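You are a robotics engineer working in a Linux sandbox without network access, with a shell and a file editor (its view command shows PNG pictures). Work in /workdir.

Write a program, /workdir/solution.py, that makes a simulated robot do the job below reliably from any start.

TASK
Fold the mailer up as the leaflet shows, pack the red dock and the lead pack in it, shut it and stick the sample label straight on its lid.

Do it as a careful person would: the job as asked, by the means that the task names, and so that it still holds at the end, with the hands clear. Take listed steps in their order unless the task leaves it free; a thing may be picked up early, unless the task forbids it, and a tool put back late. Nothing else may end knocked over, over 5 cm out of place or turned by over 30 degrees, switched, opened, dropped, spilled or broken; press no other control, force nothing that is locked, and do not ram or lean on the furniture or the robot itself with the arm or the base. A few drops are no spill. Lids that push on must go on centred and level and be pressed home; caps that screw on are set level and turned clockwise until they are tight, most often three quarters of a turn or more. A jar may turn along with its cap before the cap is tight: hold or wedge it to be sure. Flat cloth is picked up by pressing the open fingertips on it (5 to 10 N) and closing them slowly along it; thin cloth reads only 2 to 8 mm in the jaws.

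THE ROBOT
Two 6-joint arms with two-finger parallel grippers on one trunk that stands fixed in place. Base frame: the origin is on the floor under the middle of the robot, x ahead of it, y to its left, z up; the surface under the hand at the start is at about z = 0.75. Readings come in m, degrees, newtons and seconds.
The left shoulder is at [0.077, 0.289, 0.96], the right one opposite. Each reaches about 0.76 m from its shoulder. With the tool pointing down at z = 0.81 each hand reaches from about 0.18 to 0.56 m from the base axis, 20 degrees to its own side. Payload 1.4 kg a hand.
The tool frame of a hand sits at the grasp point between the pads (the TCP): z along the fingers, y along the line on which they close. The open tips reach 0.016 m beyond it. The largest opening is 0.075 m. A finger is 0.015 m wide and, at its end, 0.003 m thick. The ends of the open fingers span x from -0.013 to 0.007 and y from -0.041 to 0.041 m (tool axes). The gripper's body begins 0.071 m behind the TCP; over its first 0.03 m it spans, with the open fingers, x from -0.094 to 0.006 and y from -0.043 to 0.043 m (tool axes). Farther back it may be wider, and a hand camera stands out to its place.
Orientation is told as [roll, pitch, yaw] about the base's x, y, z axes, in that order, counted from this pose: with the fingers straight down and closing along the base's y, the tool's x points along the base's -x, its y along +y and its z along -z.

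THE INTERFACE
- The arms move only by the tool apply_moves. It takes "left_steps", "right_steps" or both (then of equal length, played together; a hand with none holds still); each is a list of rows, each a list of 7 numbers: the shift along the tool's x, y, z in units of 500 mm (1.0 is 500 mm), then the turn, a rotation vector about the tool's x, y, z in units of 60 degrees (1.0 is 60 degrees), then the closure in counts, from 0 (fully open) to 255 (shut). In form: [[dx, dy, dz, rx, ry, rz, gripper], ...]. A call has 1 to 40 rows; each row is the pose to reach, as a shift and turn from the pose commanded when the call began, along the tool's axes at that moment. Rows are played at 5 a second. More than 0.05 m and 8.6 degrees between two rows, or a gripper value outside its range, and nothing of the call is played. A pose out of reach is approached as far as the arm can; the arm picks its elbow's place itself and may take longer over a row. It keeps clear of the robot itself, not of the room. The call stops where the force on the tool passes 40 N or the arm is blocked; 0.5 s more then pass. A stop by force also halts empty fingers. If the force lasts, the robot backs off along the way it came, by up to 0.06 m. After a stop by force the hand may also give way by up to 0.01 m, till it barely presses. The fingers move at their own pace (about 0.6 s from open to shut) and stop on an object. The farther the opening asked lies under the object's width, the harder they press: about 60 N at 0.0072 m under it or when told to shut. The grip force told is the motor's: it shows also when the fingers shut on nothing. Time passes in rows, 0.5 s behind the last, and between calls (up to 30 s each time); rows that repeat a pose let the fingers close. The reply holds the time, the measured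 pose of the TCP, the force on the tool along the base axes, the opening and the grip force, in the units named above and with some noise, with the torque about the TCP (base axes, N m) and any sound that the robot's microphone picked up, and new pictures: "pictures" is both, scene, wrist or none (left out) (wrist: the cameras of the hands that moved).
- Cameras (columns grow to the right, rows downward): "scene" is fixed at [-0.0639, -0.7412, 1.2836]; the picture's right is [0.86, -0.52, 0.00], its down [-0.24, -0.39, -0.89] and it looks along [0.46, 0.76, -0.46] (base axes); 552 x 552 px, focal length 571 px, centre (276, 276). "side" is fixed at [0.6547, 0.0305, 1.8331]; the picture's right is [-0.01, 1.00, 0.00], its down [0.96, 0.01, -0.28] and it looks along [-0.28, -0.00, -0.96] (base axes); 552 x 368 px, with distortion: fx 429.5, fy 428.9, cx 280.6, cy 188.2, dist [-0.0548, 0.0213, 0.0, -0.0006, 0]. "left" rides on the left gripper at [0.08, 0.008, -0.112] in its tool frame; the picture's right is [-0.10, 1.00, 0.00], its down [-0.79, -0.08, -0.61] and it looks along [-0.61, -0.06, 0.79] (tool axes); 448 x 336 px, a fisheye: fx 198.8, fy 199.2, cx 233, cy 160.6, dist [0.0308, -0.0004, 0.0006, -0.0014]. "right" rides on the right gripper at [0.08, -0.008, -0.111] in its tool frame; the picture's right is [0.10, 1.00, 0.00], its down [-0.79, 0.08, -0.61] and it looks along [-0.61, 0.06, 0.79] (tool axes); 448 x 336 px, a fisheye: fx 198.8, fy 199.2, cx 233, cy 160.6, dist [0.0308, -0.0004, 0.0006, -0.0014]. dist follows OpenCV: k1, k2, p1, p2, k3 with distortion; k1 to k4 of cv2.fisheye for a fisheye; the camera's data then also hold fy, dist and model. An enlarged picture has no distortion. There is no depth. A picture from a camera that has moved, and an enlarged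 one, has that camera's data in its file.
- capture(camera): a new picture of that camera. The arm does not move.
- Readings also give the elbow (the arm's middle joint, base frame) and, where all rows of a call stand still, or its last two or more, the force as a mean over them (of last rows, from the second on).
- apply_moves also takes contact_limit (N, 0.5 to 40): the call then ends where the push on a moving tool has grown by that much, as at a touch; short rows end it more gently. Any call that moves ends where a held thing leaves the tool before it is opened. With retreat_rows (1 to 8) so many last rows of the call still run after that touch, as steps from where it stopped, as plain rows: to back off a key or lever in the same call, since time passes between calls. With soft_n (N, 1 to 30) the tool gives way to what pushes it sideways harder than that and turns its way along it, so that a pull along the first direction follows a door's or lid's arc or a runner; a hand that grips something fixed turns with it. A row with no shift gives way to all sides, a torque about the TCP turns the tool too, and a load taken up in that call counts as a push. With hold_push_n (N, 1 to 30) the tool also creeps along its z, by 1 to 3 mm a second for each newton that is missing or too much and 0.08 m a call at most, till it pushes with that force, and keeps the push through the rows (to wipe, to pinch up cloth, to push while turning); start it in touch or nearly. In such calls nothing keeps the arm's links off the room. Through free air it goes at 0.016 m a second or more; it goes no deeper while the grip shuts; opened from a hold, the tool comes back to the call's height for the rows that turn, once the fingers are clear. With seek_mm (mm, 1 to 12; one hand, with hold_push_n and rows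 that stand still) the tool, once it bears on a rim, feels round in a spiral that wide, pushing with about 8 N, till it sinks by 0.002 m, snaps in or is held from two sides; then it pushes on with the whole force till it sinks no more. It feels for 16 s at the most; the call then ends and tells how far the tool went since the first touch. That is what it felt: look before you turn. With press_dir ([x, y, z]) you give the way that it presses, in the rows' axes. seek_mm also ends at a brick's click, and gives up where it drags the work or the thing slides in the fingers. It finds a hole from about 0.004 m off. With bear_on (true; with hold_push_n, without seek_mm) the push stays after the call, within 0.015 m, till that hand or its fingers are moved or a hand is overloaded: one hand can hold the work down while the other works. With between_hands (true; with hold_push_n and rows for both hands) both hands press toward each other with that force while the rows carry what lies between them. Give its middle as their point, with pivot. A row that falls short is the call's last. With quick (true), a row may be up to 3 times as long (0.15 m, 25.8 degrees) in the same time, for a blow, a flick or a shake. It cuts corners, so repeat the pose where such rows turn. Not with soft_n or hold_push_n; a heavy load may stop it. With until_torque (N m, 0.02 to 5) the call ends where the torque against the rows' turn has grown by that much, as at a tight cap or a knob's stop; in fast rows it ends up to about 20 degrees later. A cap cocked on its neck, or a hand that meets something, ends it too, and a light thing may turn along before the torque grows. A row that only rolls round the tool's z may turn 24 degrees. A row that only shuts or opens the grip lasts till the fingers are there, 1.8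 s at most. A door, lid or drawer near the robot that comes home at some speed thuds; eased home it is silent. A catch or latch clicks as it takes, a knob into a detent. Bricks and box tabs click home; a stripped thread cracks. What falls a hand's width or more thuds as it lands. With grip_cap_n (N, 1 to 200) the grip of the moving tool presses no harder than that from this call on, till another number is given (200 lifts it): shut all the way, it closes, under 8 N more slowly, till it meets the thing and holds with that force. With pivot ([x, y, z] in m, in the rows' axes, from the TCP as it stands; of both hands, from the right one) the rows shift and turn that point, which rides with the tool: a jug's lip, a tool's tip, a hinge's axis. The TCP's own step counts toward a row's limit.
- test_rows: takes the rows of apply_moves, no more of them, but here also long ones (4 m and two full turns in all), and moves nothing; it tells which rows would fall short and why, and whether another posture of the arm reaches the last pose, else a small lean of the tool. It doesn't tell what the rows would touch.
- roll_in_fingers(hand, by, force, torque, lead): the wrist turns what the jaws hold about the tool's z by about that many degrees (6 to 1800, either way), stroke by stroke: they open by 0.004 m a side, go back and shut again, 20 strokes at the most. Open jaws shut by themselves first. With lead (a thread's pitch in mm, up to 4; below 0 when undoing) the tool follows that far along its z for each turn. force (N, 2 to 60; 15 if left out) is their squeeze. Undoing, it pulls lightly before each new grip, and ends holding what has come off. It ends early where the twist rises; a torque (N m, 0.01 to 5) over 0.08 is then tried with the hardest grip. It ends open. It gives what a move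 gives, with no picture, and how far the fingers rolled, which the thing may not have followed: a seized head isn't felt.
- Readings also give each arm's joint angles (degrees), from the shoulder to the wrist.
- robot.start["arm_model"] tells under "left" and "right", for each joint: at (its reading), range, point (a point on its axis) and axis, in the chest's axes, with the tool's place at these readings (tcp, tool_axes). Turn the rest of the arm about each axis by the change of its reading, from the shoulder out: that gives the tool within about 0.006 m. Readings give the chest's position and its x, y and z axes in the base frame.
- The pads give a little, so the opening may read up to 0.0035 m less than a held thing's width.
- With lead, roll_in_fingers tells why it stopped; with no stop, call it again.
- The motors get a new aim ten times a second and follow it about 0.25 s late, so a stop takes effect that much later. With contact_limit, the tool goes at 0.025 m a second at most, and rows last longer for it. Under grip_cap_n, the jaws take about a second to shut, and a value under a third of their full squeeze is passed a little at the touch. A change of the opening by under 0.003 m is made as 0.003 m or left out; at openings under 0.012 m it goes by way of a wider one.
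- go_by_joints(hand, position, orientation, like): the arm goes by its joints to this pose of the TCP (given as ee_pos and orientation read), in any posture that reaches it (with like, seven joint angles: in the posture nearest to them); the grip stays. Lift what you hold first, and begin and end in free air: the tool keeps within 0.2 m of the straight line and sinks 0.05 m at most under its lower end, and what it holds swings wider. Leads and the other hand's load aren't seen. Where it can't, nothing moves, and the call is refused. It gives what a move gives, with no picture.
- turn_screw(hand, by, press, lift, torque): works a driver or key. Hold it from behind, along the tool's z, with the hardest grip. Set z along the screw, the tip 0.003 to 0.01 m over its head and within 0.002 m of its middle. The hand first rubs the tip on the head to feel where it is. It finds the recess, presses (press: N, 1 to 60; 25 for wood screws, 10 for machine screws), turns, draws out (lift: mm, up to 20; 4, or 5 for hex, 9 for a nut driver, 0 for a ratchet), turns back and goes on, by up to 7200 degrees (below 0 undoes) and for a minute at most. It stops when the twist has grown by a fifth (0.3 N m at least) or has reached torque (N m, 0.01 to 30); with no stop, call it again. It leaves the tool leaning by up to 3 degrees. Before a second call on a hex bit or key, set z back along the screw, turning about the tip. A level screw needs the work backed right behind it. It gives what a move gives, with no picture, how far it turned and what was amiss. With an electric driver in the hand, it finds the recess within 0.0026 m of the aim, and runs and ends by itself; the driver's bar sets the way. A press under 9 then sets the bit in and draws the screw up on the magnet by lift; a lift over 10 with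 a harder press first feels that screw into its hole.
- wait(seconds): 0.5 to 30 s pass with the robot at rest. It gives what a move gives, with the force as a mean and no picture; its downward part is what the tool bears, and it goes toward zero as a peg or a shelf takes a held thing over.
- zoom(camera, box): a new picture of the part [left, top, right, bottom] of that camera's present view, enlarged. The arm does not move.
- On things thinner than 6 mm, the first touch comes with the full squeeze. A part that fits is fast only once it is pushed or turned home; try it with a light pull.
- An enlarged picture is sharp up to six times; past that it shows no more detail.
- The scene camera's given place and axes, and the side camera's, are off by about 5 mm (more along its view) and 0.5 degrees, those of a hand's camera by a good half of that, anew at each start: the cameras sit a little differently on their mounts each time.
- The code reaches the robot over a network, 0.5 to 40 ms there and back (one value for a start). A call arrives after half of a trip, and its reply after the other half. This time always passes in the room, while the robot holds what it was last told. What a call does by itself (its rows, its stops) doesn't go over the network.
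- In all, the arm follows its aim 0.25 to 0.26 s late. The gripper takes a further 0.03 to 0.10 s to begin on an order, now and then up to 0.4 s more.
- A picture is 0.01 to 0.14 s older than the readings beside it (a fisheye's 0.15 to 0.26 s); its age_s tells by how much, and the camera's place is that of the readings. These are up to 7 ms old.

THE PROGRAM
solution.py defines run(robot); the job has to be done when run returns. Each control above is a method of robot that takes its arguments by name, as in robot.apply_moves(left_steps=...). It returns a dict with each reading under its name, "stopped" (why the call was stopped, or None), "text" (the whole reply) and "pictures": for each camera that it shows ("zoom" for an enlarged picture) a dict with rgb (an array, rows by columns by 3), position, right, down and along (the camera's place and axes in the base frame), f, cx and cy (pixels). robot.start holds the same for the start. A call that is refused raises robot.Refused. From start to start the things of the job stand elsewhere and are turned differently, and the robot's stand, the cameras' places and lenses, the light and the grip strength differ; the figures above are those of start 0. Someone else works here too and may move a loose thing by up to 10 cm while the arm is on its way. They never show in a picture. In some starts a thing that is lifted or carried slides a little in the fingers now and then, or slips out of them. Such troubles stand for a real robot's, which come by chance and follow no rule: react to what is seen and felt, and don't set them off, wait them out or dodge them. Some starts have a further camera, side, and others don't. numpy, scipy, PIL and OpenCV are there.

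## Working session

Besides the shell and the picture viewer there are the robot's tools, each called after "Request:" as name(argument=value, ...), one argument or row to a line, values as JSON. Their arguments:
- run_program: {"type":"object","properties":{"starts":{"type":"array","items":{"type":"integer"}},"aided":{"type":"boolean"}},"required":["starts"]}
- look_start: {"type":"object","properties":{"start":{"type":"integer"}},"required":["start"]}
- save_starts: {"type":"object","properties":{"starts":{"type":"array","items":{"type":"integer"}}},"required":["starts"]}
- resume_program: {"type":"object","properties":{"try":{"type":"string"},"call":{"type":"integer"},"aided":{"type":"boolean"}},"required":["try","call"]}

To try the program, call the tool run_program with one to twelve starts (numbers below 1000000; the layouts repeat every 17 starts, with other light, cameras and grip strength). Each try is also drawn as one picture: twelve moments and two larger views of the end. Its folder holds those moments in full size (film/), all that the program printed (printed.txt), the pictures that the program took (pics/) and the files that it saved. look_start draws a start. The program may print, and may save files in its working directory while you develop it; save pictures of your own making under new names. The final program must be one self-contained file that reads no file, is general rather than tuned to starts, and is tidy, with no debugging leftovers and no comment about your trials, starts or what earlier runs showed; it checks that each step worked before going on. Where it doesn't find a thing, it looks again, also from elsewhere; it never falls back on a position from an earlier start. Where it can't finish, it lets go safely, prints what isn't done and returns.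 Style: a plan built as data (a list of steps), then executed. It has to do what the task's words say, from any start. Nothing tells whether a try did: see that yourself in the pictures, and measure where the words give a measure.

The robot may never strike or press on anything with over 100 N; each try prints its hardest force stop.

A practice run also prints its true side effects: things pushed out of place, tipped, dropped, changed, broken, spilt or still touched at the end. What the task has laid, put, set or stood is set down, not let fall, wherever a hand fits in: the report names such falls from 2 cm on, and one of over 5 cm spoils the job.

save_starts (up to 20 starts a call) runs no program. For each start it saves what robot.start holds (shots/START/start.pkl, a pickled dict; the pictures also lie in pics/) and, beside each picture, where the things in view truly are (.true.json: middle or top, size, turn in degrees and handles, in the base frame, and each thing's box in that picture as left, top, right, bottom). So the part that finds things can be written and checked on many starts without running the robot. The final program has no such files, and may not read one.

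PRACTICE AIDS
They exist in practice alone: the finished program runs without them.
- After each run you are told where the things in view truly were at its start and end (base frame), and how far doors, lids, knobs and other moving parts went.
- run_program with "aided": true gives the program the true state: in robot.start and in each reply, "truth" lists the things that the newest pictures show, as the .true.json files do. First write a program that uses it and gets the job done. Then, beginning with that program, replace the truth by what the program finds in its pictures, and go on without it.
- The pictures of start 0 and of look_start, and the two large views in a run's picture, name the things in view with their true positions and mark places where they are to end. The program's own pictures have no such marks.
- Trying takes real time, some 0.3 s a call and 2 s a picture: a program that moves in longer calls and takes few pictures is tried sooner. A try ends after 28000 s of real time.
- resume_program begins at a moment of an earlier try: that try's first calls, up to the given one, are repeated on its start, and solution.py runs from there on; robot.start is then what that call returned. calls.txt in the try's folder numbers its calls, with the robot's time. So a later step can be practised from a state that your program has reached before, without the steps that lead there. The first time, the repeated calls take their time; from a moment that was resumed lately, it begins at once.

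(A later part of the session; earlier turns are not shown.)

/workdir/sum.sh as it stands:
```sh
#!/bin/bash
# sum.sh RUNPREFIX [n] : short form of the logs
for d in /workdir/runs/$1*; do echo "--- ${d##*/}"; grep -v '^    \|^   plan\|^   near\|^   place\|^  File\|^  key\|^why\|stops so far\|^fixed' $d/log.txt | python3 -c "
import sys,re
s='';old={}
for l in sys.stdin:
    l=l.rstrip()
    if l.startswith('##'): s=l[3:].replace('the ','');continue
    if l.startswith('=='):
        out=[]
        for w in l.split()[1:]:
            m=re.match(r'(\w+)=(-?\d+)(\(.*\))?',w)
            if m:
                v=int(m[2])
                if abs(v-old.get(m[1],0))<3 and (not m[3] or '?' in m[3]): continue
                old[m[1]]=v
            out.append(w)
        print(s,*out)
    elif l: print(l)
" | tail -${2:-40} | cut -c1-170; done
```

Request:
run_program(
  starts=[3,19,18,8,5,13],
  aided=true,
)

```text
start 3: the program ran to its end; ended at 551 s after 323 calls; force stops 1, the hardest at 40 N; side effects: none; picture: runs/061_start3/film.png
truly, at the start (base frame, m): mailer middle [0.385, 0.051, 0.751], turned -93.0 degrees; red dock middle [0.487, -0.235, 0.778], turned 164.0 degrees; mailer inside top [0.389, 0.05, 0.752], turned -93.0 degrees; lead pack middle [0.457, -0.323, 0.764], turned 158.0 degrees; sample label middle [0.351, 0.412, 0.825], turned -112.0 degrees; mailer left front ear middle [0.31, 0.156, 0.751], turned to -0.0 degrees (shut 90.0, open 0.0); mailer front wall middle [0.303, 0.055, 0.751], turned to 0.0 degrees (shut 90.0, open 0.0); mailer left outer wall middle [0.391, 0.163, 0.751], turned to -0.0 degrees (shut 90.0, open 0.0); mailer left wall top middle [0.393, 0.198, 0.751], turned to -0.0 degrees (shut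 90.0, open 0.0); mailer left inner wall middle [0.395, 0.231, 0.751], turned to -0.0 degrees (shut 90.0, open 0.0); mailer right front ear middle [0.298, -0.046, 0.751], turned to -0.0 degrees (shut 90.0, open 0.0); mailer left back ear middle [0.472, 0.147, 0.751], turned to 0.0 degrees (shut 90.0, open 0.0); mailer back wall middle [0.468, 0.046, 0.751], turned to -0.0 degrees (shut 90.0, open 0.0); mailer right outer wall middle [0.379, -0.062, 0.751], turned to -0.0 degrees (shut 90.0, open 0.0); mailer right wall top middle [0.377, -0.097, 0.751], turned to -0.0 degrees (shut 90.0, open 0.0); mailer right back ear middle [0.461, -0.055, 0.751], turned to 0.0 degrees (shut 90.0, open 0.0)
truly, at the end (base frame, m): mailer middle [0.367, 0.112, 0.751], turned -112.0 degrees; red dock middle [0.487, -0.236, 0.778], turned 164.0 degrees; mailer inside top [0.371, 0.11, 0.752], turned -112.0 degrees; lead pack middle [0.457, -0.323, 0.764], turned 158.0 degrees; sample label middle [0.351, 0.412, 0.825], turned -112.0 degrees; mailer right lid wing middle [0.43, -0.019, 0.831], turned to -1.5 degrees (shut 90.0, open 0.0); mailer left front ear middle [0.366, 0.195, 0.784], turned to 93.6 degrees (shut 90.0, open 0.0); mailer right back ear middle [0.374, 0.001, 0.782], turned to 17.4 degrees (shut 90.0, open 0.0); mailer right inner wall middle [0.298, -0.056, 0.751], turned to 0.0 degrees (shut 90.0, open 0.0); mailer left back ear middle [0.428, 0.171, 0.784], turned to 91.9 degrees (shut 90.0, open 0.0); mailer right wall top middle [0.311, -0.025, 0.751], turned to 0.0 degrees (shut 90.0, open 0.0); mailer left lid wing middle [0.496, 0.156, 0.846], turned to 40.7 degrees (shut 90.0, open 0.0); mailer left outer wall middle [0.41, 0.216, 0.751], turned to 0.0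 degrees (shut 90.0, open 0.0); mailer left wall top middle [0.423, 0.248, 0.751], turned to 0.5 degrees (shut 90.0, open 0.0); mailer right outer wall middle [0.324, 0.007, 0.751], turned to -0.0 degrees (shut 90.0, open 0.0); mailer front wall middle [0.316, 0.133, 0.782], turned to 82.2 degrees (shut 90.0, open 0.0)
truly, parts that move: mailer left front ear turns from 90 (shut) to 0 (open) degrees: -0 at the start, -44.1 to 158.5 on the way, 93.6 at the end; mailer front wall turns from 90 (shut) to 0 (open) degrees: 0 at the start, 0 to 153.9 on the way, 82.2 at the end; mailer left outer wall turns from 90 (shut) to 0 (open) degrees: -0 at the start, -0.2 to 0.4 on the way, 0 at the end; mailer left wall top turns from 90 (shut) to 0 (open) degrees: -0 at the start, -0 to 1.4 on the way, 0.5 at the end; mailer left inner wall turns from 90 (shut) to 0 (open) degrees: -0 at the start, -0.1 to -0 on the way, -0.1 at the end; mailer right front ear turns from 90 (shut) to 0 (open) degrees: -0 at the start, -44.1 to 152.6 on the way, 88.5 at the end; mailer left back ear turns from 90 (shut) to 0 (open) degrees: 0 at the start, -68.1 to 155 on the way, 91.9 at the end; mailer back wall turns from 90 (shut) to 0 (open) degrees: -0 at the start, -0 to 160.4 on the way, 81.8 at the end

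start 19: the program ran to its end; ended at 459 s after 276 calls; force stops 0; side effects: none; picture: runs/061_start19/film.png
truly, at the start (base frame, m): mailer middle [0.443, -0.196, 0.751], turned -73.0 degrees; red dock middle [0.367, -0.479, 0.778], turned 34.0 degrees; mailer inside top [0.447, -0.195, 0.752], turned -73.0 degrees; lead pack middle [0.319, -0.399, 0.764], turned 28.0 degrees; sample label middle [0.545, 0.19, 0.825], turned -109.0 degrees; mailer left front ear middle [0.336, -0.124, 0.751], turned to -0.0 degrees (shut 90.0, open 0.0); mailer left inner wall middle [0.391, -0.023, 0.751], turned to -0.0 degrees (shut 90.0, open 0.0); mailer left wall top middle [0.401, -0.055, 0.751], turned to -0.0 degrees (shut 90.0, open 0.0); sample tray middle [0.344, -0.44, 0.756], turned 31.0 degrees; mailer right front ear middle [0.395, -0.316, 0.751], turned to -0.0 degrees (shut 90.0, open 0.0); mailer front wall middle [0.364, -0.22, 0.751], turned to 0.0 degrees (shut 90.0, open 0.0); mailer left outer wall middle [0.411, -0.088, 0.751], turned to -0.0 degrees (shut 90.0, open 0.0); mailer right outer wall middle [0.476, -0.305, 0.751], turned to -0.0 degrees (shut 90.0, open 0.0); mailer left back ear middle [0.492, -0.076, 0.751], turned to 0.0 degrees (shut 90.0, open 0.0); mailer right wall top middle [0.486, -0.337, 0.751], turned to -0.0 degrees (shut 90.0, open 0.0); mailer right inner wall middle [0.496, -0.369, 0.751], turned to -0.0 degrees (shut 90.0, open 0.0)
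truly, at the end (base frame, m): mailer middle [0.352, 0.075, 0.751], turned -84.0 degrees; red dock middle [0.367, -0.479, 0.778], turned 34.0 degrees; mailer inside top [0.356, 0.076, 0.752], turned -84.0 degrees; lead pack middle [0.319, -0.399, 0.764], turned 28.0 degrees; sample label middle [0.545, 0.19, 0.825], turned -109.0 degrees; mailer right front ear middle [0.305, -0.031, 0.78], turned to -0.8 degrees (shut 90.0, open 0.0); mailer left lid wing middle [0.448, 0.182, 0.836], turned to 1.3 degrees (shut 90.0, open 0.0); mailer right inner wall middle [0.371, -0.105, 0.751], turned to -0.0 degrees (shut 90.0, open 0.0); mailer right wall top middle [0.367, -0.071, 0.751], turned to -0.0 degrees (shut 90.0, open 0.0); mailer left inner wall middle [0.334, 0.255, 0.752], turned to 0.0 degrees (shut 90.0, open 0.0); mailer left front ear middle [0.308, 0.149, 0.786], turned to 91.7 degrees (shut 90.0, open 0.0); mailer right lid wing middle [0.461, -0.005, 0.849], turned to 39.2 degrees (shut 90.0, open 0.0); mailer left wall top middle [0.338, 0.222, 0.751], turned to 0.2 degrees (shut 90.0, open 0.0); mailer right outer wall middle [0.364, -0.037, 0.751], turned to 0.1 degrees (shut 90.0, open 0.0); mailer left back ear middle [0.41, 0.179, 0.779], turned to -33.2 degrees (shut 90.0, open 0.0); mailer left outer wall middle [0.341, 0.188, 0.751], turned to 0.2 degrees (shut 90.0, open 0.0)
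truly, parts that move: mailer left front ear turns from 90 (shut) to 0 (open) degrees: -0 at the start, -7 to 154 on the way, 91.7 at the end; mailer left inner wall turns from 90 (shut) to 0 (open) degrees: -0 at the start, -0 to 0.1 on the way, 0 at the end; mailer left wall top turns from 90 (shut) to 0 (open) degrees: -0 at the start, -0 to 0.2 on the way, 0.2 at the end; mailer right front ear turns from 90 (shut) to 0 (open) degrees: -0 at the start, -7 to -0 on the way, -0.8 at the end; mailer front wall turns from 90 (shut) to 0 (open) degrees: 0 at the start, 0 to 141.5 on the way, 76.4 at the end; mailer left outer wall turns from 90 (shut) to 0 (open) degrees: -0 at the start, -0 to 0.6 on the way, 0.2 at the end; mailer right outer wall turns from 90 (shut) to 0 (open) degrees: -0 at the start, -0 to 0.5 on the way, 0.1 at the end; mailer left back ear turns from 90 (shut) to 0 (open) degrees: 0 at the start, -60.4 to 0.5 on the way, -33.2 at the end

start 18: the program ran to its end; ended at 704 s after 419 calls; force stops 0; side effects: none; picture: runs/061_start18/film.png
truly, at the start (base frame, m): mailer middle [0.475, 0.033, 0.751], turned -146.0 degrees; red dock middle [0.434, -0.323, 0.778], turned 87.0 degrees; mailer inside top [0.477, 0.03, 0.752], turned -146.0 degrees; lead pack middle [0.342, -0.313, 0.764], turned 81.0 degrees; sample label middle [0.56, 0.38, 0.825], turned -138.0 degrees; sample tray middle [0.39, -0.318, 0.756], turned 84.0 degrees; mailer right inner wall middle [0.324, -0.067, 0.751], turned to -0.0 degrees (shut 90.0, open 0.0); mailer right back ear middle [0.436, -0.09, 0.751], turned to 0.0 degrees (shut 90.0, open 0.0); mailer right lid wing middle [0.487, -0.158, 0.751], turned to 0.0 degrees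 (shut 90.0, open 0.0); mailer right wall top middle [0.352, -0.049, 0.751], turned to -0.0 degrees (shut 90.0, open 0.0); mailer right outer wall middle [0.381, -0.03, 0.751], turned to -0.0 degrees (shut 90.0, open 0.0); mailer back wall middle [0.521, -0.036, 0.751], turned to -0.0 degrees (shut 90.0, open 0.0); mailer right front ear middle [0.346, 0.045, 0.751], turned to -0.0 degrees (shut 90.0, open 0.0); mailer lid middle [0.566, -0.104, 0.751], turned to -0.0 degrees (shut 90.0, open 0.0); mailer tuck flap middle [0.61, -0.169, 0.751], turned to -0.0 degrees (shut 90.0, open 0.0); dustpan middle [0.181, 0.803, 0.88], turned -12.0 degrees
truly, at the end (base frame, m): mailer middle [0.394, 0.003, 0.751], turned -87.0 degrees; red dock middle [0.437, -0.352, 0.778], turned 92.0 degrees; mailer inside top [0.398, 0.003, 0.752], turned -87.0 degrees; lead pack middle [0.344, -0.349, 0.764], turned 85.0 degrees; sample label middle [0.56, 0.38, 0.825], turned -138.0 degrees; mailer left wall top middle [0.39, 0.081, 0.815], turned to 90.3 degrees (shut 90.0, open 0.0); mailer right inner wall middle [0.402, -0.176, 0.766], turned to 11.9 degrees (shut 90.0, open 0.0); mailer right lid wing middle [0.49, -0.085, 0.85], turned to 33.9 degrees (shut 90.0, open 0.0); mailer left outer wall middle [0.39, 0.084, 0.783], turned to 89.6 degrees (shut 90.0, open 0.0); mailer right wall top middle [0.401, -0.144, 0.755], turned to 6.0 degrees (shut 90.0, open 0.0); mailer left front ear middle [0.361, 0.08, 0.782], turned to 89.4 degrees (shut 90.0, open 0.0); mailer left lid wing middle [0.488, 0.103, 0.837], turned to -1.2 degrees (shut 90.0, open 0.0); mailer left inner wall middle [0.39, 0.078, 0.784], turned to 89.1 degrees (shut 90.0, open 0.0); mailer right front ear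 middle [0.368, -0.076, 0.782], turned to 93.4 degrees (shut 90.0, open 0.0); mailer right back ear middle [0.427, -0.075, 0.782], turned to 89.0 degrees (shut 90.0, open 0.0); mailer left back ear middle [0.42, 0.083, 0.782], turned to 89.4 degrees (shut 90.0, open 0.0)
truly, parts that move: mailer right inner wall turns from 90 (shut) to 0 (open) degrees: -0 at the start, -0 to 29.1 on the way, 11.9 at the end; mailer right back ear turns from 90 (shut) to 0 (open) degrees: 0 at the start, -53.5 to 150.1 on the way, 89 at the end; mailer right lid wing turns from 90 (shut) to 0 (open) degrees: 0 at the start, 0 to 66.7 on the way, 33.9 at the end; mailer right wall top turns from 90 (shut) to 0 (open) degrees: -0 at the start, -0 to 18.6 on the way, 6 at the end; mailer right outer wall turns from 90 (shut) to 0 (open) degrees: -0 at the start, -0 to 17.3 on the way, 3.4 at the end; mailer back wall turns from 90 (shut) to 0 (open) degrees: -0 at the start, -0 to 156.4 on the way, 88 at the end; mailer right front ear turns from 90 (shut) to 0 (open) degrees: -0 at the start, -21.9 to 156.5 on the way, 93.4 at the end; mailer lid turns from 90 (shut) to 0 (open) degrees: -0 at the start, -99.3 to 3.1 on the way, -60.4 at the end

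start 8: the program ran to its end; ended at 46 s after 34 calls; force stops 0; side effects: none; picture: runs/061_start8/film.png
truly, at the start (base frame, m): mailer middle [0.282, -0.112, 0.751], turned -110.0 degrees; red dock middle [0.355, -0.444, 0.778], turned 68.0 degrees; mailer inside top [0.285, -0.113, 0.752], turned -110.0 degrees; lead pack middle [0.271, -0.404, 0.764], turned 62.0 degrees; sample label middle [0.439, 0.223, 0.825], turned -112.0 degrees; mailer left front ear middle [0.239, 0.01, 0.751], turned to -0.0 degrees (shut 90.0, open 0.0); mailer left outer wall middle [0.32, -0.005, 0.751], turned to -0.0 degrees (shut 90.0, open 0.0); mailer left wall top middle [0.331, 0.027, 0.751], turned to -0.0 degrees (shut 90.0, open 0.0); mailer front wall middle [0.204, -0.084, 0.751], turned to 0.0 degrees (shut 90.0, open 0.0); mailer left inner wall middle [0.342, 0.059, 0.751], turned to -0.0 degrees (shut 90.0, open 0.0); mailer left back ear middle [0.392, -0.044, 0.751], turned to 0.0 degrees (shut 90.0, open 0.0); mailer back wall middle [0.36, -0.14, 0.751], turned to -0.0 degrees (shut 90.0, open 0.0); mailer right front ear middle [0.171, -0.179, 0.751], turned to -0.0 degrees (shut 90.0, open 0.0); mailer right back ear middle [0.324, -0.234, 0.751], turned to 0.0 degrees (shut 90.0, open 0.0); mailer right outer wall middle [0.243, -0.218, 0.751], turned to -0.0 degrees (shut 90.0, open 0.0); mailer right inner wall middle [0.221, -0.282, 0.751], turned to -0.0 degrees (shut 90.0, open 0.0)
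truly, at the end (base frame, m): mailer middle [0.282, -0.112, 0.751], turned -110.0 degrees; red dock middle [0.355, -0.444, 0.778], turned 68.0 degrees; mailer inside top [0.285, -0.113, 0.752], turned -110.0 degrees; lead pack middle [0.271, -0.404, 0.764], turned 62.0 degrees; sample label middle [0.439, 0.223, 0.825], turned -112.0 degrees; mailer right inner wall middle [0.221, -0.282, 0.751], turned to -0.0 degrees (shut 90.0, open 0.0); mailer right wall top middle [0.232, -0.25, 0.751], turned to -0.0 degrees (shut 90.0, open 0.0); mailer right outer wall middle [0.243, -0.218, 0.751], turned to -0.0 degrees (shut 90.0, open 0.0); mailer right back ear middle [0.324, -0.234, 0.751], turned to 0.0 degrees (shut 90.0, open 0.0); mailer right front ear middle [0.171, -0.179, 0.751], turned to -0.0 degrees (shut 90.0, open 0.0); label feeder middle [0.479, 0.207, 0.787], turned -112.0 degrees; sample tray middle [0.315, -0.424, 0.756], turned 65.0 degrees; mailer right lid wing middle [0.405, -0.258, 0.751], turned to 0.0 degrees (shut 90.0, open 0.0); mailer back wall middle [0.36, -0.14, 0.751], turned to -0.0 degrees (shut 90.0, open 0.0); mailer left inner wall middle [0.342, 0.059, 0.751], turned to -0.0 degrees (shut 90.0, open 0.0); mailer front wall middle [0.204, -0.084, 0.751], turned to 0.0 degrees (shut 90.0, open 0.0)
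truly, parts that move: mailer left front ear turns from 90 (shut) to 0 (open) degrees: -0 at the start, -0 to -0 on the way, -0 at the end; mailer left outer wall turns from 90 (shut) to 0 (open) degrees: -0 at the start, -0 to -0 on the way, -0 at the end; mailer left wall top turns from 90 (shut) to 0 (open) degrees: -0 at the start, -0 to -0 on the way, -0 at the end; mailer front wall turns from 90 (shut) to 0 (open) degrees: 0 at the start, 0 to 0 on the way, 0 at the end; mailer left inner wall turns from 90 (shut) to 0 (open) degrees: -0 at the start, -0 to -0 on the way, -0 at the end; mailer left back ear turns from 90 (shut) to 0 (open) degrees: 0 at the start, 0 to 0 on the way, 0 at the end; mailer back wall turns from 90 (shut) to 0 (open) degrees: -0 at the start, -0 to -0 on the way, -0 at the end; mailer right front ear turns from 90 (shut) to 0 (open) degrees: -0 at the start, -0 to -0 on the way, -0 at the end

start 5: the program ran to its end; ended at 558 s after 325 calls; force stops 0; side effects: none; picture: runs/061_start5/film.png
truly, at the start (base frame, m): mailer middle [0.398, 0.147, 0.751], turned -76.0 degrees; red dock middle [0.532, -0.17, 0.779], turned -2.0 degrees; mailer inside top [0.402, 0.148, 0.752], turned -76.0 degrees; lead pack middle [0.539, -0.077, 0.765], turned -8.0 degrees; sample label middle [0.277, 0.476, 0.825], turned -60.0 degrees; mailer left front ear middle [0.296, 0.225, 0.751], turned to -0.0 degrees (shut 90.0, open 0.0); mailer left outer wall middle [0.372, 0.256, 0.751], turned to -0.0 degrees (shut 90.0, open 0.0); mailer left wall top middle [0.364, 0.29, 0.751], turned to -0.0 degrees (shut 90.0, open 0.0); mailer front wall middle [0.318, 0.127, 0.751], turned to -0.0 degrees (shut 90.0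, open 0.0); mailer left inner wall middle [0.356, 0.322, 0.751], turned to -0.0 degrees (shut 90.0, open 0.0); mailer left back ear middle [0.454, 0.264, 0.751], turned to -0.0 degrees (shut 90.0, open 0.0); mailer back wall middle [0.479, 0.166, 0.751], turned to 0.0 degrees (shut 90.0, open 0.0); mailer right front ear middle [0.343, 0.029, 0.751], turned to -0.0 degrees (shut 90.0, open 0.0); mailer right outer wall middle [0.425, 0.037, 0.751], turned to 0.1 degrees (shut 90.0, open 0.0); mailer left lid wing middle [0.536, 0.279, 0.751], turned to 0.0 degrees (shut 90.0, open 0.0); label feeder middle [0.314, 0.498, 0.787], turned -60.0 degrees
truly, at the end (base frame, m): mailer middle [0.366, 0.181, 0.751], turned -88.0 degrees; red dock middle [0.522, -0.181, 0.778], turned 9.0 degrees; mailer inside top [0.37, 0.181, 0.752], turned -88.0 degrees; lead pack middle [0.512, -0.089, 0.764], turned 3.0 degrees; sample label middle [0.277, 0.476, 0.825], turned -60.0 degrees; mailer left lid wing middle [0.466, 0.277, 0.845], turned to 33.7 degrees (shut 90.0, open 0.0); mailer right inner wall middle [0.372, 0.001, 0.752], turned to 1.1 degrees (shut 90.0, open 0.0); mailer right front ear middle [0.334, 0.102, 0.785], turned to 90.4 degrees (shut 90.0, open 0.0); mailer left back ear middle [0.397, 0.261, 0.784], turned to 90.8 degrees (shut 90.0, open 0.0); mailer right wall top middle [0.371, 0.034, 0.751], turned to 1.0 degrees (shut 90.0, open 0.0); mailer left inner wall middle [0.359, 0.362, 0.752], turned to 0.1 degrees (shut 90.0, open 0.0); mailer left front ear middle [0.328, 0.259, 0.785], turned to 88.7 degrees (shut 90.0, open 0.0); mailer left wall top middle [0.361, 0.328, 0.751], turned to 0.1 degrees (shut 90.0, open 0.0); mailer right lid wing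 middle [0.477, 0.089, 0.833], turned to 1.2 degrees (shut 90.0, open 0.0); mailer right back ear middle [0.435, 0.085, 0.779], turned to -27.2 degrees (shut 90.0, open 0.0); mailer right outer wall middle [0.37, 0.068, 0.751], turned to -0.0 degrees (shut 90.0, open 0.0)
truly, parts that move: mailer left front ear turns from 90 (shut) to 0 (open) degrees: -0 at the start, -10.8 to 149.2 on the way, 88.7 at the end; mailer left outer wall turns from 90 (shut) to 0 (open) degrees: -0 at the start, -0 to 0.7 on the way, 0.4 at the end; mailer left wall top turns from 90 (shut) to 0 (open) degrees: -0 at the start, -0 to 0.1 on the way, 0.1 at the end; mailer front wall turns from 90 (shut) to 0 (open) degrees: -0 at the start, -0 to 143.4 on the way, 78.6 at the end; mailer left inner wall turns from 90 (shut) to 0 (open) degrees: -0 at the start, -0 to 0.1 on the way, 0.1 at the end; mailer left back ear turns from 90 (shut) to 0 (open) degrees: -0 at the start, -62 to 153.2 on the way, 90.8 at the end; mailer back wall turns from 90 (shut) to 0 (open) degrees: 0 at the start, -0.1 to 158.7 on the way, 80.9 at the end; mailer right front ear turns from 90 (shut) to 0 (open) degrees: -0 at the start, -10.8 to 151.4 on the way, 90.4 at the end

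start 13: the program ran to its end; ended at 539 s after 344 calls; force stops 0; side effects: none; picture: runs/061_start13/film.png
truly, at the start (base frame, m): mailer middle [0.408, 0.088, 0.751], turned -99.0 degrees; red dock middle [0.361, -0.295, 0.778], turned -69.0 degrees; mailer inside top [0.412, 0.087, 0.752], turned -99.0 degrees; lead pack middle [0.449, -0.267, 0.764], turned -75.0 degrees; sample label middle [0.302, 0.393, 0.825], turned -52.0 degrees; mailer front wall middle [0.326, 0.102, 0.751], turned to 0.0 degrees (shut 90.0, open 0.0); mailer right inner wall middle [0.378, -0.09, 0.751], turned to -0.0 degrees (shut 90.0, open 0.0); mailer left front ear middle [0.344, 0.201, 0.751], turned to -0.0 degrees (shut 90.0, open 0.0); mailer right wall top middle [0.384, -0.057, 0.751], turned to -0.0 degrees (shut 90.0, open 0.0); mailer right front ear middle [0.311, 0.002, 0.751], turned to -0.0 degrees (shut 90.0, open 0.0); mailer right outer wall middle [0.389, -0.023, 0.751], turned to -0.0 degrees (shut 90.0, open 0.0); mailer left outer wall middle [0.426, 0.2, 0.751], turned to -0.0 degrees (shut 90.0, open 0.0); mailer left wall top middle [0.432, 0.233, 0.751], turned to -0.0 degrees (shut 90.0, open 0.0); sample tray middle [0.404, -0.282, 0.756], turned -72.0 degrees; mailer back wall middle [0.49, 0.074, 0.751], turned to -0.0 degrees (shut 90.0, open 0.0); mailer right back ear middle [0.472, -0.025, 0.751], turned to 0.0 degrees (shut 90.0, open 0.0)
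truly, at the end (base frame, m): mailer middle [0.394, 0.014, 0.751], turned -89.0 degrees; red dock middle [0.361, -0.295, 0.778], turned -69.0 degrees; mailer inside top [0.398, 0.014, 0.752], turned -89.0 degrees; lead pack middle [0.449, -0.267, 0.764], turned -75.0 degrees; sample label middle [0.302, 0.393, 0.825], turned -52.0 degrees; mailer left wall top middle [0.393, 0.135, 0.803], turned to 35.3 degrees (shut 90.0, open 0.0); mailer left inner wall middle [0.394, 0.106, 0.817], turned to 71.5 degrees (shut 90.0, open 0.0); mailer left outer wall middle [0.394, 0.115, 0.776], turned to 51.1 degrees (shut 90.0, open 0.0); mailer right front ear middle [0.364, -0.064, 0.783], turned to 92.0 degrees (shut 90.0, open 0.0); mailer left lid wing middle [0.492, 0.107, 0.851], turned to 35.8 degrees (shut 90.0, open 0.0); mailer right lid wing middle [0.5, -0.081, 0.839], turned to 0.3 degrees (shut 90.0, open 0.0); mailer right inner wall middle [0.396, -0.167, 0.751], turned to -0.0 degrees (shut 90.0, open 0.0); mailer right wall top middle [0.396, -0.133, 0.751], turned to -0.0 degrees (shut 90.0, open 0.0); mailer left front ear middle [0.363, 0.094, 0.783], turned to 86.5 degrees (shut 90.0, open 0.0); mailer right back ear middle [0.429, -0.063, 0.784], turned to 92.3 degrees (shut 90.0, open 0.0); mailer left back ear middle [0.427, 0.094, 0.784], turned to 87.8 degrees (shut 90.0, open 0.0)
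truly, parts that move: mailer front wall turns from 90 (shut) to 0 (open) degrees: 0 at the start, 0 to 144.3 on the way, 86 at the end; mailer right inner wall turns from 90 (shut) to 0 (open) degrees: -0 at the start, -0 to -0 on the way, -0 at the end; mailer left front ear turns from 90 (shut) to 0 (open) degrees: -0 at the start, -12.5 to 145.7 on the way, 86.5 at the end; mailer right wall top turns from 90 (shut) to 0 (open) degrees: -0 at the start, -0 to -0 on the way, -0 at the end; mailer right front ear turns from 90 (shut) to 0 (open) degrees: -0 at the start, -12.5 to 155 on the way, 92 at the end; mailer right outer wall turns from 90 (shut) to 0 (open) degrees: -0 at the start, -0 to 0.3 on the way, 0 at the end; mailer left outer wall turns from 90 (shut) to 0 (open) degrees: -0 at the start, -0 to 90.6 on the way, 51.1 at the end; mailer left wall top turns from 90 (shut) to 0 (open) degrees: -0 at the start, -1.6 to 66 on the way, 35.3 at the end
```

```bash
cd /workdir; ./sum.sh 061
```

```text
--- 061_start13
cal 12 1 1.6640761173596592
 @34 t40 M [410. 76.] -11.0
raise front wall @48 t61 q0.61/1 M 408 77 -11
raise front wall @64 t83 q0.63/1 front=9 M 409 77 -11
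raise front wall @82 t110 q0.63/1 front=46 M 410 77 -11
set front wall upright @99 t147 q0.66/1 front=86 M 410 78 -11
lift a wing @110 t167 q0.66/1 M 392 6 -1
lift a wing @125 t188 q0.68/1 WL=3 M 392 7 -1
lift a wing @143 t211 q0.67/1 WL=37 M 392 6 -1
raise back wall @165 t259 q0.69/1 back=80 BEL=0(-13) BER=0(-13) lid=-52 M 392 5 -1
fold in left front ear @183 t291 q0.71/1 BEL=0(-13) BER=0(-13) front=74 FEL=87 M 393 5 -1
fold in left back ear @200 t322 q0.71/1 back=72 BEL=11 BER=0(-13) M 394 10 -1
fold in left back ear @217 t354 q0.72/1 BEL=89 BER=0(-13) M 393 5 -1
fold in right front ear @235 t387 q0.70/1 BER=0(-13) FER=93 M 394 5 -1
fold in right back ear @253 t417 q0.75/1 back=67 BER=95(92) front=77 M 393 4 -1
straighten front wall @263 t433 q0.79/1 front=87(90?) M 394 4 -1
straighten back wall @272 t448 q0.79/1 back=81 M 393 3 -1
kink left flap @291 t472 q0.80/1 M 392 4 -1
kink left flap @307 t494 q0.80/1 IL=22 M 393 4 -1
roll in left wall @332 t530 q0.79/1 IL=15(72) OL=53 TL=90(35) M 392 4 -1
TROUBLE there is no room for both hands
roll in left wall @338 t535 q0.77/1 IL=17(72) TL=88(35) M 393 4 -1
TROUBLE there is no room for both hands
roll in left wall @344 t540 q0.76/1 IL=17(72) TL=88(35) M 393 3 -1
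Traceback (most recent call last):
<run_path>.Trouble: could not roll in the left wall
--- 061_start18
cal 12 2 1.3430585505722508
 @30 t39 M [476. 18.] -57.6
raise front wall @43 t59 q0.58/1 M 475 19 -58
raise front wall @58 t81 q0.56/1 front=9 M 475 19 -58
raise front wall @76 t107 q0.58/1 front=45 M 475 19 -57
set front wall upright @93 t145 q0.59/1 front=87 FEL=-0(-9) FER=-0(-9) M 475 18 -58
lift a wing @104 t164 q0.61/1 FEL=-0(-9) FER=-0(-9) M 481 -22 -20
lift a wing @116 t184 q0.60/1 FEL=-0(-9) FER=-0(-9) M 475 -49 -16
lift a wing @132 t207 q0.59/1 FEL=-0(-9) FER=-0(-9) WR=34 M 473 -49 -15
raise back wall @155 t255 q0.62/1 back=84 BER=0(-28) front=83(86?) FEL=-0(-9) FER=-0(-9) lid=-57 WR=31 M 472 -48 -16
fold in left front ear @173 t287 q0.66/1 BER=0(-28) front=77 FEL=90 FER=-0(-9) M 473 -49 -16
TROUBLE the left hand cannot reach [0.59 0.03 0.76]
fold in left back ear @181 t298 q0.70/1 BEL=-29 BER=0(-28) FER=-0(-9) M 479 -50 -20
fold in left back ear @192 t321 q0.65/1 FER=-0(-9) M 408 -96 0
fold in left back ear @203 t340 q0.68/1 back=81 FER=-0(-9) M 411 -95 0
fold in left back ear @223 t375 q0.59/1 BEL=94 BER=0(-26) FEL=87 FER=-0(-9) lid=-62 WR=35 M 411 -93 0
fold in right front ear @240 t408 q0.72/1 front=73 FER=91 M 415 -91 0
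fold in right back ear @258 t439 q0.74/1 BER=-29 M 420 -86 5
fold in right back ear @268 t461 q0.75/1 M 490 -34 -16
fold in right back ear @287 t493 q0.79/1 back=63 BER=90 front=76 FER=69 M 490 -35 -16
fold in right front ear @302 t521 q0.80/1 FER=93 M 489 -36 -16
straighten front wall @312 t537 q0.79/1 front=88(91?) FEL=84 M 489 -36 -16
straighten back wall @321 t552 q0.76/1 back=85(92?) M 489 -34 -16
kink left flap @338 t575 q0.78/1 IL=29(24) M 488 -34 -16
   ! 355 heard: click
roll in left wall @363 t614 q0.70/1 back=88 BEL=94(89) FEL=88 IL=-17(89) OL=91 TL=89 WR=31 M 487 -31 -15
kink right flap @378 t637 q0.70/1 BEL=87 FEL=87(89) IL=-15(89) WR=31(34) M 486 -33 -15
kink right flap @397 t664 q0.71/1 BEL=56(89) IL=-19(89) IR=24(12) OR=-0(3) TL=92 TR=2(6) M 488 -34 -16
roll in right wall @407 t686 q0.73/1 BEL=50(89) FEL=85(89) IL=-19(89) IR=22(12) TR=2(6) M 393 -9 1
TROUBLE there is no room for both hands
roll in right wall @413 t696 q0.73/1 BEL=49(89) FEL=83(89) IL=-19(89) IR=22(12) TR=2(6) M 393 -9 1
TROUBLE there is no room for both hands
roll in right wall @419 t704 q0.73/1 BEL=50(89) FEL=84(89) IL=-18(89) IR=22(12) TR=2(6) M 393 -10 1
Traceback (most recent call last):
<run_path>.Trouble: could not roll in the right wall
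--- 061_start19
cal 12 2 1.6182705546968479
 @34 t41 M [ 443. -193.] 16.9
raise front wall @49 t65 q0.57/1 M 439 -190 17
raise front wall @65 t86 q0.56/1 front=9 M 440 -190 17
raise front wall @83 t113 q0.54/1 front=45 M 440 -189 17
set front wall upright @98 t149 q0.63/1 front=84 M 440 -189 17
   ! 99 the left forearm leant on something, up to 5 N
   ! 101 the left forearm leant on something, up to 6 N
   ! 102 the left forearm leant on something, up to 6 N
   ! 103 the left forearm leant on something, up to 6 N
   ! 104 the left forearm leant on something, up to 7 N
   ! 105 the left forearm leant on something, up to 6 N
   ! 106 the left forearm leant on something, up to 6 N
lift a wing @110 t172 q0.63/1 M 407 -18 -3
lift a wing @127 t194 q0.63/1 WR=10 M 406 -18 -3
lift a wing @146 t218 q0.64/1 WR=39 M 406 -18 -3
raise back wall @168 t265 q0.69/1 back=88 BER=0(-36) lid=-55 M 406 -19 -3
fold in left front ear @186 t297 q0.71/1 BER=0(-36) front=73 FEL=93 M 406 -19 -3
fold in left back ear @197 t318 q0.69/1 BEL=0(-33) BER=0(-36) M 356 24 4
fold in left back ear @216 t351 q0.75/1 back=85 BEL=-36 BER=0(-36) FEL=74 M 358 23 2
set front wall upright @229 t371 q0.61/1 BEL=-39(-33) front=84 lid=-58 M 365 23 3
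fold in left front ear @244 t401 q0.74/1 BEL=-35 BER=0(-34) front=76 FEL=93 M 360 22 3
fold in left back ear @255 t420 q0.69/1 BEL=-32 M 338 10 9
fold in left back ear @266 t440 q0.69/1 M 365 65 8
fold in left back ear @276 t459 q0.54/1 BEL=-36(-33) FEL=96(92) M 350 76 6
Traceback (most recent call last):
<run_path>.Trouble: could not fold in the left back ear
--- 061_start3
cal 12 2 1.6620295167849746
 @30 t40 M [377. 47.] -4.1
raise front wall @49 t66 q0.60/1 front=10 M 375 47 -4
raise front wall @67 t92 q0.61/1 front=46 M 375 47 -4
set front wall upright @85 t132 q0.59/1 front=92 FEL=-0(-22) FER=-0(-22) M 376 47 -4
lift a wing @101 t153 q0.61/1 FEL=-0(-22) FER=-0(-22) WL=7 M 374 47 -4
lift a wing @120 t178 q0.62/1 FEL=-0(-22) FER=-0(-22) WL=42 M 373 47 -4
raise back wall @143 t227 q0.63/1 back=88 BER=0(-35) FEL=-0(-22) FER=-0(-22) lid=-57 M 374 47 -4
fold in left front ear @157 t246 q0.66/1 BER=0(-35) front=87 FEL=40 FER=-0(-22) M 377 45 -5
fold in left front ear @173 t277 q0.63/1 BER=0(-35) front=80 FEL=94 FER=-0(-22) M 376 45 -5
fold in left back ear @190 t309 q0.66/1 BEL=-39 BER=0(-35) FER=-0(-22) M 378 45 -5
fold in left back ear @200 t329 q0.66/1 BER=0(-35) FER=-0(-22) M 384 7 -1
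fold in left back ear @219 t363 q0.61/1 back=84 BEL=92 FEL=69(63) FER=-0(-22) M 384 7 -1
fold in left front ear @233 t391 q0.68/1 FEL=95 FER=-0(-22) M 384 8 -1
fold in right front ear @252 t424 q0.71/1 FER=91 M 389 13 -2
fold in right back ear @270 t457 q0.73/1 BER=-34 M 386 17 -2
fold in right back ear @280 t477 q0.73/1 M 372 67 -2
fold in right back ear @290 t498 q0.72/1 front=83 M 366 69 -1
   ! 295 stopped in row 2 (right hand): the force on the tool passed its limit at 40 N (the readings are from after the stop); the commanded pose is now the measured one
TROUBLE a move fell short: stopped in row 2 (right hand): the force on the tool passed its limit at 40 N (the readings are from after the stop); the commanded pose is now
fold in right back ear @302 t515 q0.73/1 BER=-30 M 362 68 -3
fold in right back ear @323 t551 q0.73/1 BEL=81(92) BER=18 FER=88 lid=-62 M 359 105 -24
Traceback (most recent call last):
<run_path>.Trouble: could not fold in the right back ear
--- 061_start5
cal 12 2 1.3599967359282672
 @30 t41 M [409. 146.] 13.1
raise front wall @44 t62 q0.64/1 M 407 145 13
   ! 52 right hand out of reach, approached as far as the arm can: row 1 (row 1: the arm would meet the other arm; short by 0.008 m and 1.0 degrees)
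TROUBLE a move fell short: out of reach
raise front wall @59 t83 q0.63/1 M 407 145 13
   ! 70 right hand out of reach, approached as far as the arm can: row 9 (row 9: the arm would meet the other arm; short by 0.005 m and 0.0 degrees)
TROUBLE a move fell short: out of reach
raise front wall @77 t109 q0.66/1 front=12 M 407 145 13
raise front wall @92 t133 q0.67/1 front=46 M 407 145 13
set front wall upright @108 t171 q0.66/1 front=86 M 407 144 13
lift a wing @120 t191 q0.67/1 M 403 91 7
lift a wing @136 t213 q0.67/1 WL=9 M 403 91 7
lift a wing @154 t237 q0.67/1 WL=33 M 403 91 7
raise back wall @176 t286 q0.68/1 back=85 BEL=-0(-34) lid=-59 M 403 90 7
fold in left front ear @195 t319 q0.67/1 BEL=-0(-34) front=75 FEL=90 M 404 90 7
fold in left back ear @213 t351 q0.71/1 BEL=-33 M 404 90 7
fold in left back ear @233 t385 q0.72/1 back=82 BEL=91 M 405 90 7
fold in right front ear @251 t418 q0.72/1 FER=88 M 405 91 7
fold in right back ear @270 t451 q0.73/1 BER=-32 FER=71 M 401 90 7
fold in right front ear @285 t480 q0.74/1 FER=91 M 403 90 7
fold in right back ear @295 t500 q0.71/1 M 390 169 -2
fold in right back ear @305 t520 q0.72/1 M 389 193 -5
fold in right back ear @315 t539 q0.74/1 BER=-29(-32?) M 370 181 6
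fold in right back ear @325 t558 q0.74/1 front=80 M 377 179 2
Traceback (most recent call last):
<run_path>.Trouble: could not fold in the right back ear
--- 061_start8
cal 12 2 1.3860063543584362
 @30 t42 M [ 266. -115.] -20.2
TROUBLE there is no room for both hands
   ! 32 right hand out of reach, approached as far as the arm can: row 5 (row 5: the arm would meet the robot's body; short by 0.009 m and 2.0 degrees)
, line 1845, in main
<run_path>.Trouble: a move fell short: out of reach
```

```bash
cd /workdir; for s in 13 18 19; do sed -n 6,21p runs/061_start$s/log.txt | cut -c1-90; done; sed -n 6,30p runs/061_start5/log.txt | cut -c1-90
```

```text
   plan left 0 0.28 [-0.1 -0.1  0.1 -0.2  0.2] 0.0 [ 0.7  0.6 -0.1  0.3 -0.4]
   near 0.56 [ 2.4 -1.3  0.7] [-0.3  0.4 -0.1]
    feel [-1.]
    feel [0.]
    feel [4.4 1.6]
     4 @41 [-2. -1.  3.] [0.] 1 [6] 1/0 w 51 50
     5 @42 [-57.   6. -21.] [1.1] 1 [13] 1/0 w 51 50
== @48 t61 q0.61/1 front=2 M 408 77 -11
## raise the front wall
   plan left 0 0.21 [0. 0. 0. 0. 0.] 0.04 [ 0.7  0.4  0.   0.5 -0.9]
   near 0.59 [-0.4  0.6  0.3] [-0.1  0.5 -0.4]
    feel [-1.4]
    feel [-0.1]
    feel [4.2 1.1]
     4 @55 [-0.  0.  2.] [0.] 3 [6] 3/0 w 51 50
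     5 @56 [-0.  0.  1.] [0.6] 10 [13] 10/0 w 51 50
   plan left 0 0.16 [0.  0.  0.  0.  0.1] 0.09 [ 0.2  0.8 -0.4 -0.2 -0.1]
   near 0.53 [-0.5 -1.5  4. ] [ 0.3 -0.6  0.5]
    feel [1.]
    feel [2.5 1.5]
     4 @36 [-0. -0.  4.] [0.] 2 [6] 2/0 w 52 50
     5 @37 [-43.  -1. -14.] [0.9] 0 [13] 0/0 w 49 50
== @43 t59 q0.58/1  M 475 19 -58
## raise the front wall
   plan left 0 0.23 [-0.   0.   0.   0.1  0. ] 0.0 [ 0.5  0.5  0.3 -0.  -0.1]
   near 0.53 [-1.4 -1.5  4.2] [ 0.3 -0.5  0.4]
    feel [1.2]
    feel [2.5 0.2]
     4 @49 [-0. -0.  2.] [0.] 4 [6] 4/0 w 52 50
     5 @50 [ 0. -0.  7.] [0.6] 7 [13] 7/0 w 52 50
     6 @51 [-1.  0.  3.] [2.] 17 [20] 17/0 w 52 50
     7 @52 [-69.  -4. -26.] [2.3] 8 [27] 8/0 w 49 50
   plan right 0 0.1 [ 0.1  0.  -0.1  0.1  0. ] 0.0 [-0.9  0.3  0.2  0.6  0.1]
   near 0.66 [-0.4 -2.4 -2.8] [ 0.  -0.   0.1]
    feel [-2.2]
    feel [-0.3]
    feel [ 2.2 -1.9]
     4 @42 [-2. -0.  2.] [0.] 1 [6] 1/0 w 50 50
     5 @43 [-52.   9. -18.] [0.8] 1 [13] 1/0 w 50 50
== @49 t65 q0.57/1 front=2 M 439 -190 17
## raise the front wall
   plan right 0 0.11 [ 0.  0. -0.  0. -0.] 0.0 [-0.7  0.4  0.  -0.   0.1]
   near 0.57 [-3.5  1.1 -0.6] [0.1 0.4 0.3]
    feel [-0.4]
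    feel [ 2.1 -1.6]
     4 @56 [-0. -0.  2.] [0.] 3 [6] 3/0 w 50 50
     5 @57 [-0.  0.  3.] [0.6] 9 [13] 9/0 w 50 50
     6 @58 [-1.  1.  1.] [1.3] 17 [20] 17/0 w 50 50
   plan right 0 0.0 [ 0.2  0.1 -0.2  0.2 -0.4] 0.0 [-1.6  1.   0.   0.2  0.7]
   near 0.58 [ 0.3 -0.  -1.2] [0.3 0.5 0.1]
    feel [-0.1]
    feel [-0.1 -0.6]
     4 @37 [-0.  0.  7.] [0.] 0 [6] 0/0 w 49 50
     5 @38 [-43.  -3. -16.] [1.4] 1 [13] 1/0 w 49 50
== @44 t62 q0.64/1  M 407 145 13
## raise the front wall
   plan right 0 0.0 [0. 0. 0. 0. 0.] 0.27 [-1.   1.4 -0.6  0.   0.7]
   near 0.56 [-1.1  0.3 -1. ] [-0.   0.2 -0.3]
    feel [0.2]
    feel [1.6 0.8]
     4 @50 [-1. -0.  0.] [0.] 6 [6] 6/0 w 52 50
     5 @51 [-0. -0.  8.] [0.1] 6 [13] 6/0 w 52 50
   ! 52 right hand out of reach, approached as far as the arm can: row 1 (row 1: the arm w
TROUBLE a move fell short: out of reach
== @59 t83 q0.63/1  M 407 145 13
## raise the front wall
   plan right 0 0.0 [ 0.  -0.  -0.2 -0.  -0. ] 0.14 [-1.4  0.9 -0.5  0.4  0.4]
   near 0.61 [-1.4  0.  -1.3] [-0.   0.2 -0.2]
    feel [0.]
    feel [1.5 2.4]
     4 @66 [-1. -0.  2.] [0.] 5 [6] 5/0 w 51 50
     5 @67 [-1. -1.  3.] [0.4] 11 [13] 11/0 w 52 50
     6 @68 [-1. -0.  9.] [0.9] 12 [20] 12/0 w 52 50
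```

```bash
cd /workdir; for s in 13 18; do grep -m1 -A22 '## roll' runs/061_start$s/log.txt | cut -c1-110; done; tail -22 runs/061_start18/log.txt | head -14| cut -c1-110
```

```text
## roll in the left wall
   plan left 2 0.67 [0. 0. 0.] 0.14 [0.2 0.3 0.  0.1 0.1]
   place 0.0 0.1 [0.386 0.002] 0
   near 0.72 [-2.7  0.1  2.6] [-0.1 -0.6  0.2]
     4 @311 [ 0.  2. -2.] [0. 0.] 7/11/45 [4, 12, 48] 86/80 w 0 0
     5 @312 [-1.  2. -1.] [-0.4 -0.3] 30/10/39 [24, 12, 48] 86/80 w 0 0
     6 @313 [-1. -1. -1.] [-0.7 -0.3] 55/8/35 [48, 12, 48] 86/80 w 0 0
     7 @314 [-0. -3.  2.] [-0.3 -0.6] 76/8/35 [68, 12, 48] 86/80 w 46 46
     8 @315 [ 3. -5.  4.] [-0.  -0.4] 90/11/41 [83, 12, 54] 86/80 w 52 54
     9 @316 [ 2. -4.  2.] [0.5 0.4] 90/28/53 [85, 12, 74] 86/80 w 52 53
     10 @317 [ 3. -1.  1.] [0.5] 90/44/61 [87, 12, 92] 86/80 w 44 44
     11 @318 [ 5. -1. -0.] [0.8] 90/51/76 [90, 12, 110] 86/80 w 32 32
     12 @319 [ 5. -1.  2.] [0.8] 91/52/100 [90, 17, 125] 86/80 w 24 24
     13 @320 [6. 1. 2.] [1.2] 90/50/117 [90, 35, 125] 86/80 w 16 17
     14 @321 [ 3.  4. -0.] [1.6] 90/48/123 [90, 49, 125] 86/80 w 14 11
     15 @322 [-2.  3. -2.] [] 90/54/126 [90, 90, 90] 86/80 w 11 12
     16 @323 [-2.  2. -0.] [] 90/54/125 [90, 90, 90] 86/80 w 11 12
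     17 @324 [-1.  1. -0.] [] 90/59/121 [90, 90, 90] 86/80 w 11 12
     18 @325 [ 2. -2.  4.] [] 90/63/117 [90, 90, 90] 86/81 w 11 12
== @332 t530 q0.79/1 back=82 BEL=88 BER=93 front=87 FEL=88 FER=92 IL=15(72) lid=-53 OL=53 TL=90(35) WL=38 M 39
## roll in the left wall
   plan left 3 1.23 [ 0.5  0.7 -1. ] 0.23 [ 0.3 -0.1  0.7 -0.1  0.6]
   place 0.0 0.1 [0.382 0.001] 0
## roll in the left wall
   plan left 2 0.51 [-0.1  0.1  0.2] 0.07 [ 0.3  0.3 -0.3  0.1  0.5]
   near 0.64 [-3.5  0.7  6.8] [-0.1 -1.   0.6]
     4 @342 [-3.  5. -0.] [0. 0.] 13/10/41 [4, 12, 48] 88/84 w 0 0
     5 @343 [-1. -0.  3.] [-0.6  0.1] 27/10/41 [24, 12, 48] 88/84 w 0 0
     6 @344 [-3. -2.  2.] [-0.7  0.6] 53/10/40 [48, 12, 48] 86/84 w 0 0
     7 @345 [-4. -2. -4.] [-0.5  0.9] 74/9/38 [68, 12, 48] 85/84 w 45 46
     8 @346 [ 1. -1. -1.] [-0.1  0.2] 90/12/44 [83, 12, 54] 85/84 w 54 54
     9 @347 [ 1. -2. -3.] [0.  0.1] 90/16/64 [85, 12, 74] 85/84 w 54 53
     10 @348 [ 4. -0. -3.] [-0.5] 90/16/86 [87, 12, 92] 85/84 w 43 44
     11 @349 [ 7. -1.  0.] [-1.] 91/14/116 [90, 12, 110] 85/84 w 32 32
     12 @350 [ 9. -1.  2.] [-1.] 90/19/132 [90, 17, 125] 85/84 w 24 24
     13 @351 [10. -1.  4.] [-0.7] 90/37/132 [90, 35, 125] 85/84 w 15 17
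     14 @352 [7. 3. 0.] [-0.1] 90/48/127 [90, 49, 125] 85/84 w 11 11
     15 @353 [ 2.  2. -3.] [] 90/52/128 [90, 90, 90] 85/84 w 11 12
     16 @354 [ 1.  1. -1.] [] 90/59/121 [90, 90, 90] 85/84 w 11 12
   ! 355 heard: click
     17 @355 [2. 1. 1.] [] 90/90/90 [90, 90, 90] 85/84 w 11 12
     18 @356 [ 8. -0.  8.] [] 90/90/90 [90, 90, 90] 86/85 w 11 12
== @363 t614 q0.70/1 back=88 BEL=94(89) BER=90 front=89 FEL=88 FER=94 IL=-17(89) lid=-60 OL=91 TL=89 WR=31 M 4
## kink the right flap
   plan right 0 0.19 [ 0.2  0.4 -0.7 -0.4  0.3] 0.3 [ 0.4 -0.2  0.7 -0.7 -1.6]
   near 0.68 [3.6 4.8 0.3] [1.2 0.2 0.1]
why right [-0.   0.1  0. ]
why left [-0.6  0.1 -0.2  0.5 -1.4]
  key 0 room 1.9 ball1@[-14.  66.  71.] strain 0.0  other 0.0
  key 1 room 2.0 ball29@[-17.  51.  71.] strain 0.0  other 0.4
  key 2 room 1.9 ball32@[15. 19. 81.] strain 0.0  other 0.6
  key 3 room 1.9 ball32@[15. 19. 81.] strain 0.0  other 0.6
  key 4 room 1.9 ball32@[15. 19. 81.] strain 0.0  other 0.6
  key 5 room 1.9 ball32@[15. 19. 81.] strain 0.0  other 0.6
  key 6 room 1.9 ball32@[15. 19. 81.] strain 0.0  other 0.6
  key 7 room 1.9 ball32@[15. 19. 81.] strain 0.0  other 0.6
  key 8 room 1.9 ball1@[-14.  66.  71.] strain 0.0  other 0.0
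TROUBLE there is no room for both hands
== @419 t704 q0.73/1 back=89 BEL=50(89) BER=91 front=88 FEL=84(89) FER=93 IL=-18(89) IR=22(12) lid=-62 OL=89 O
Traceback (most recent call last):
```

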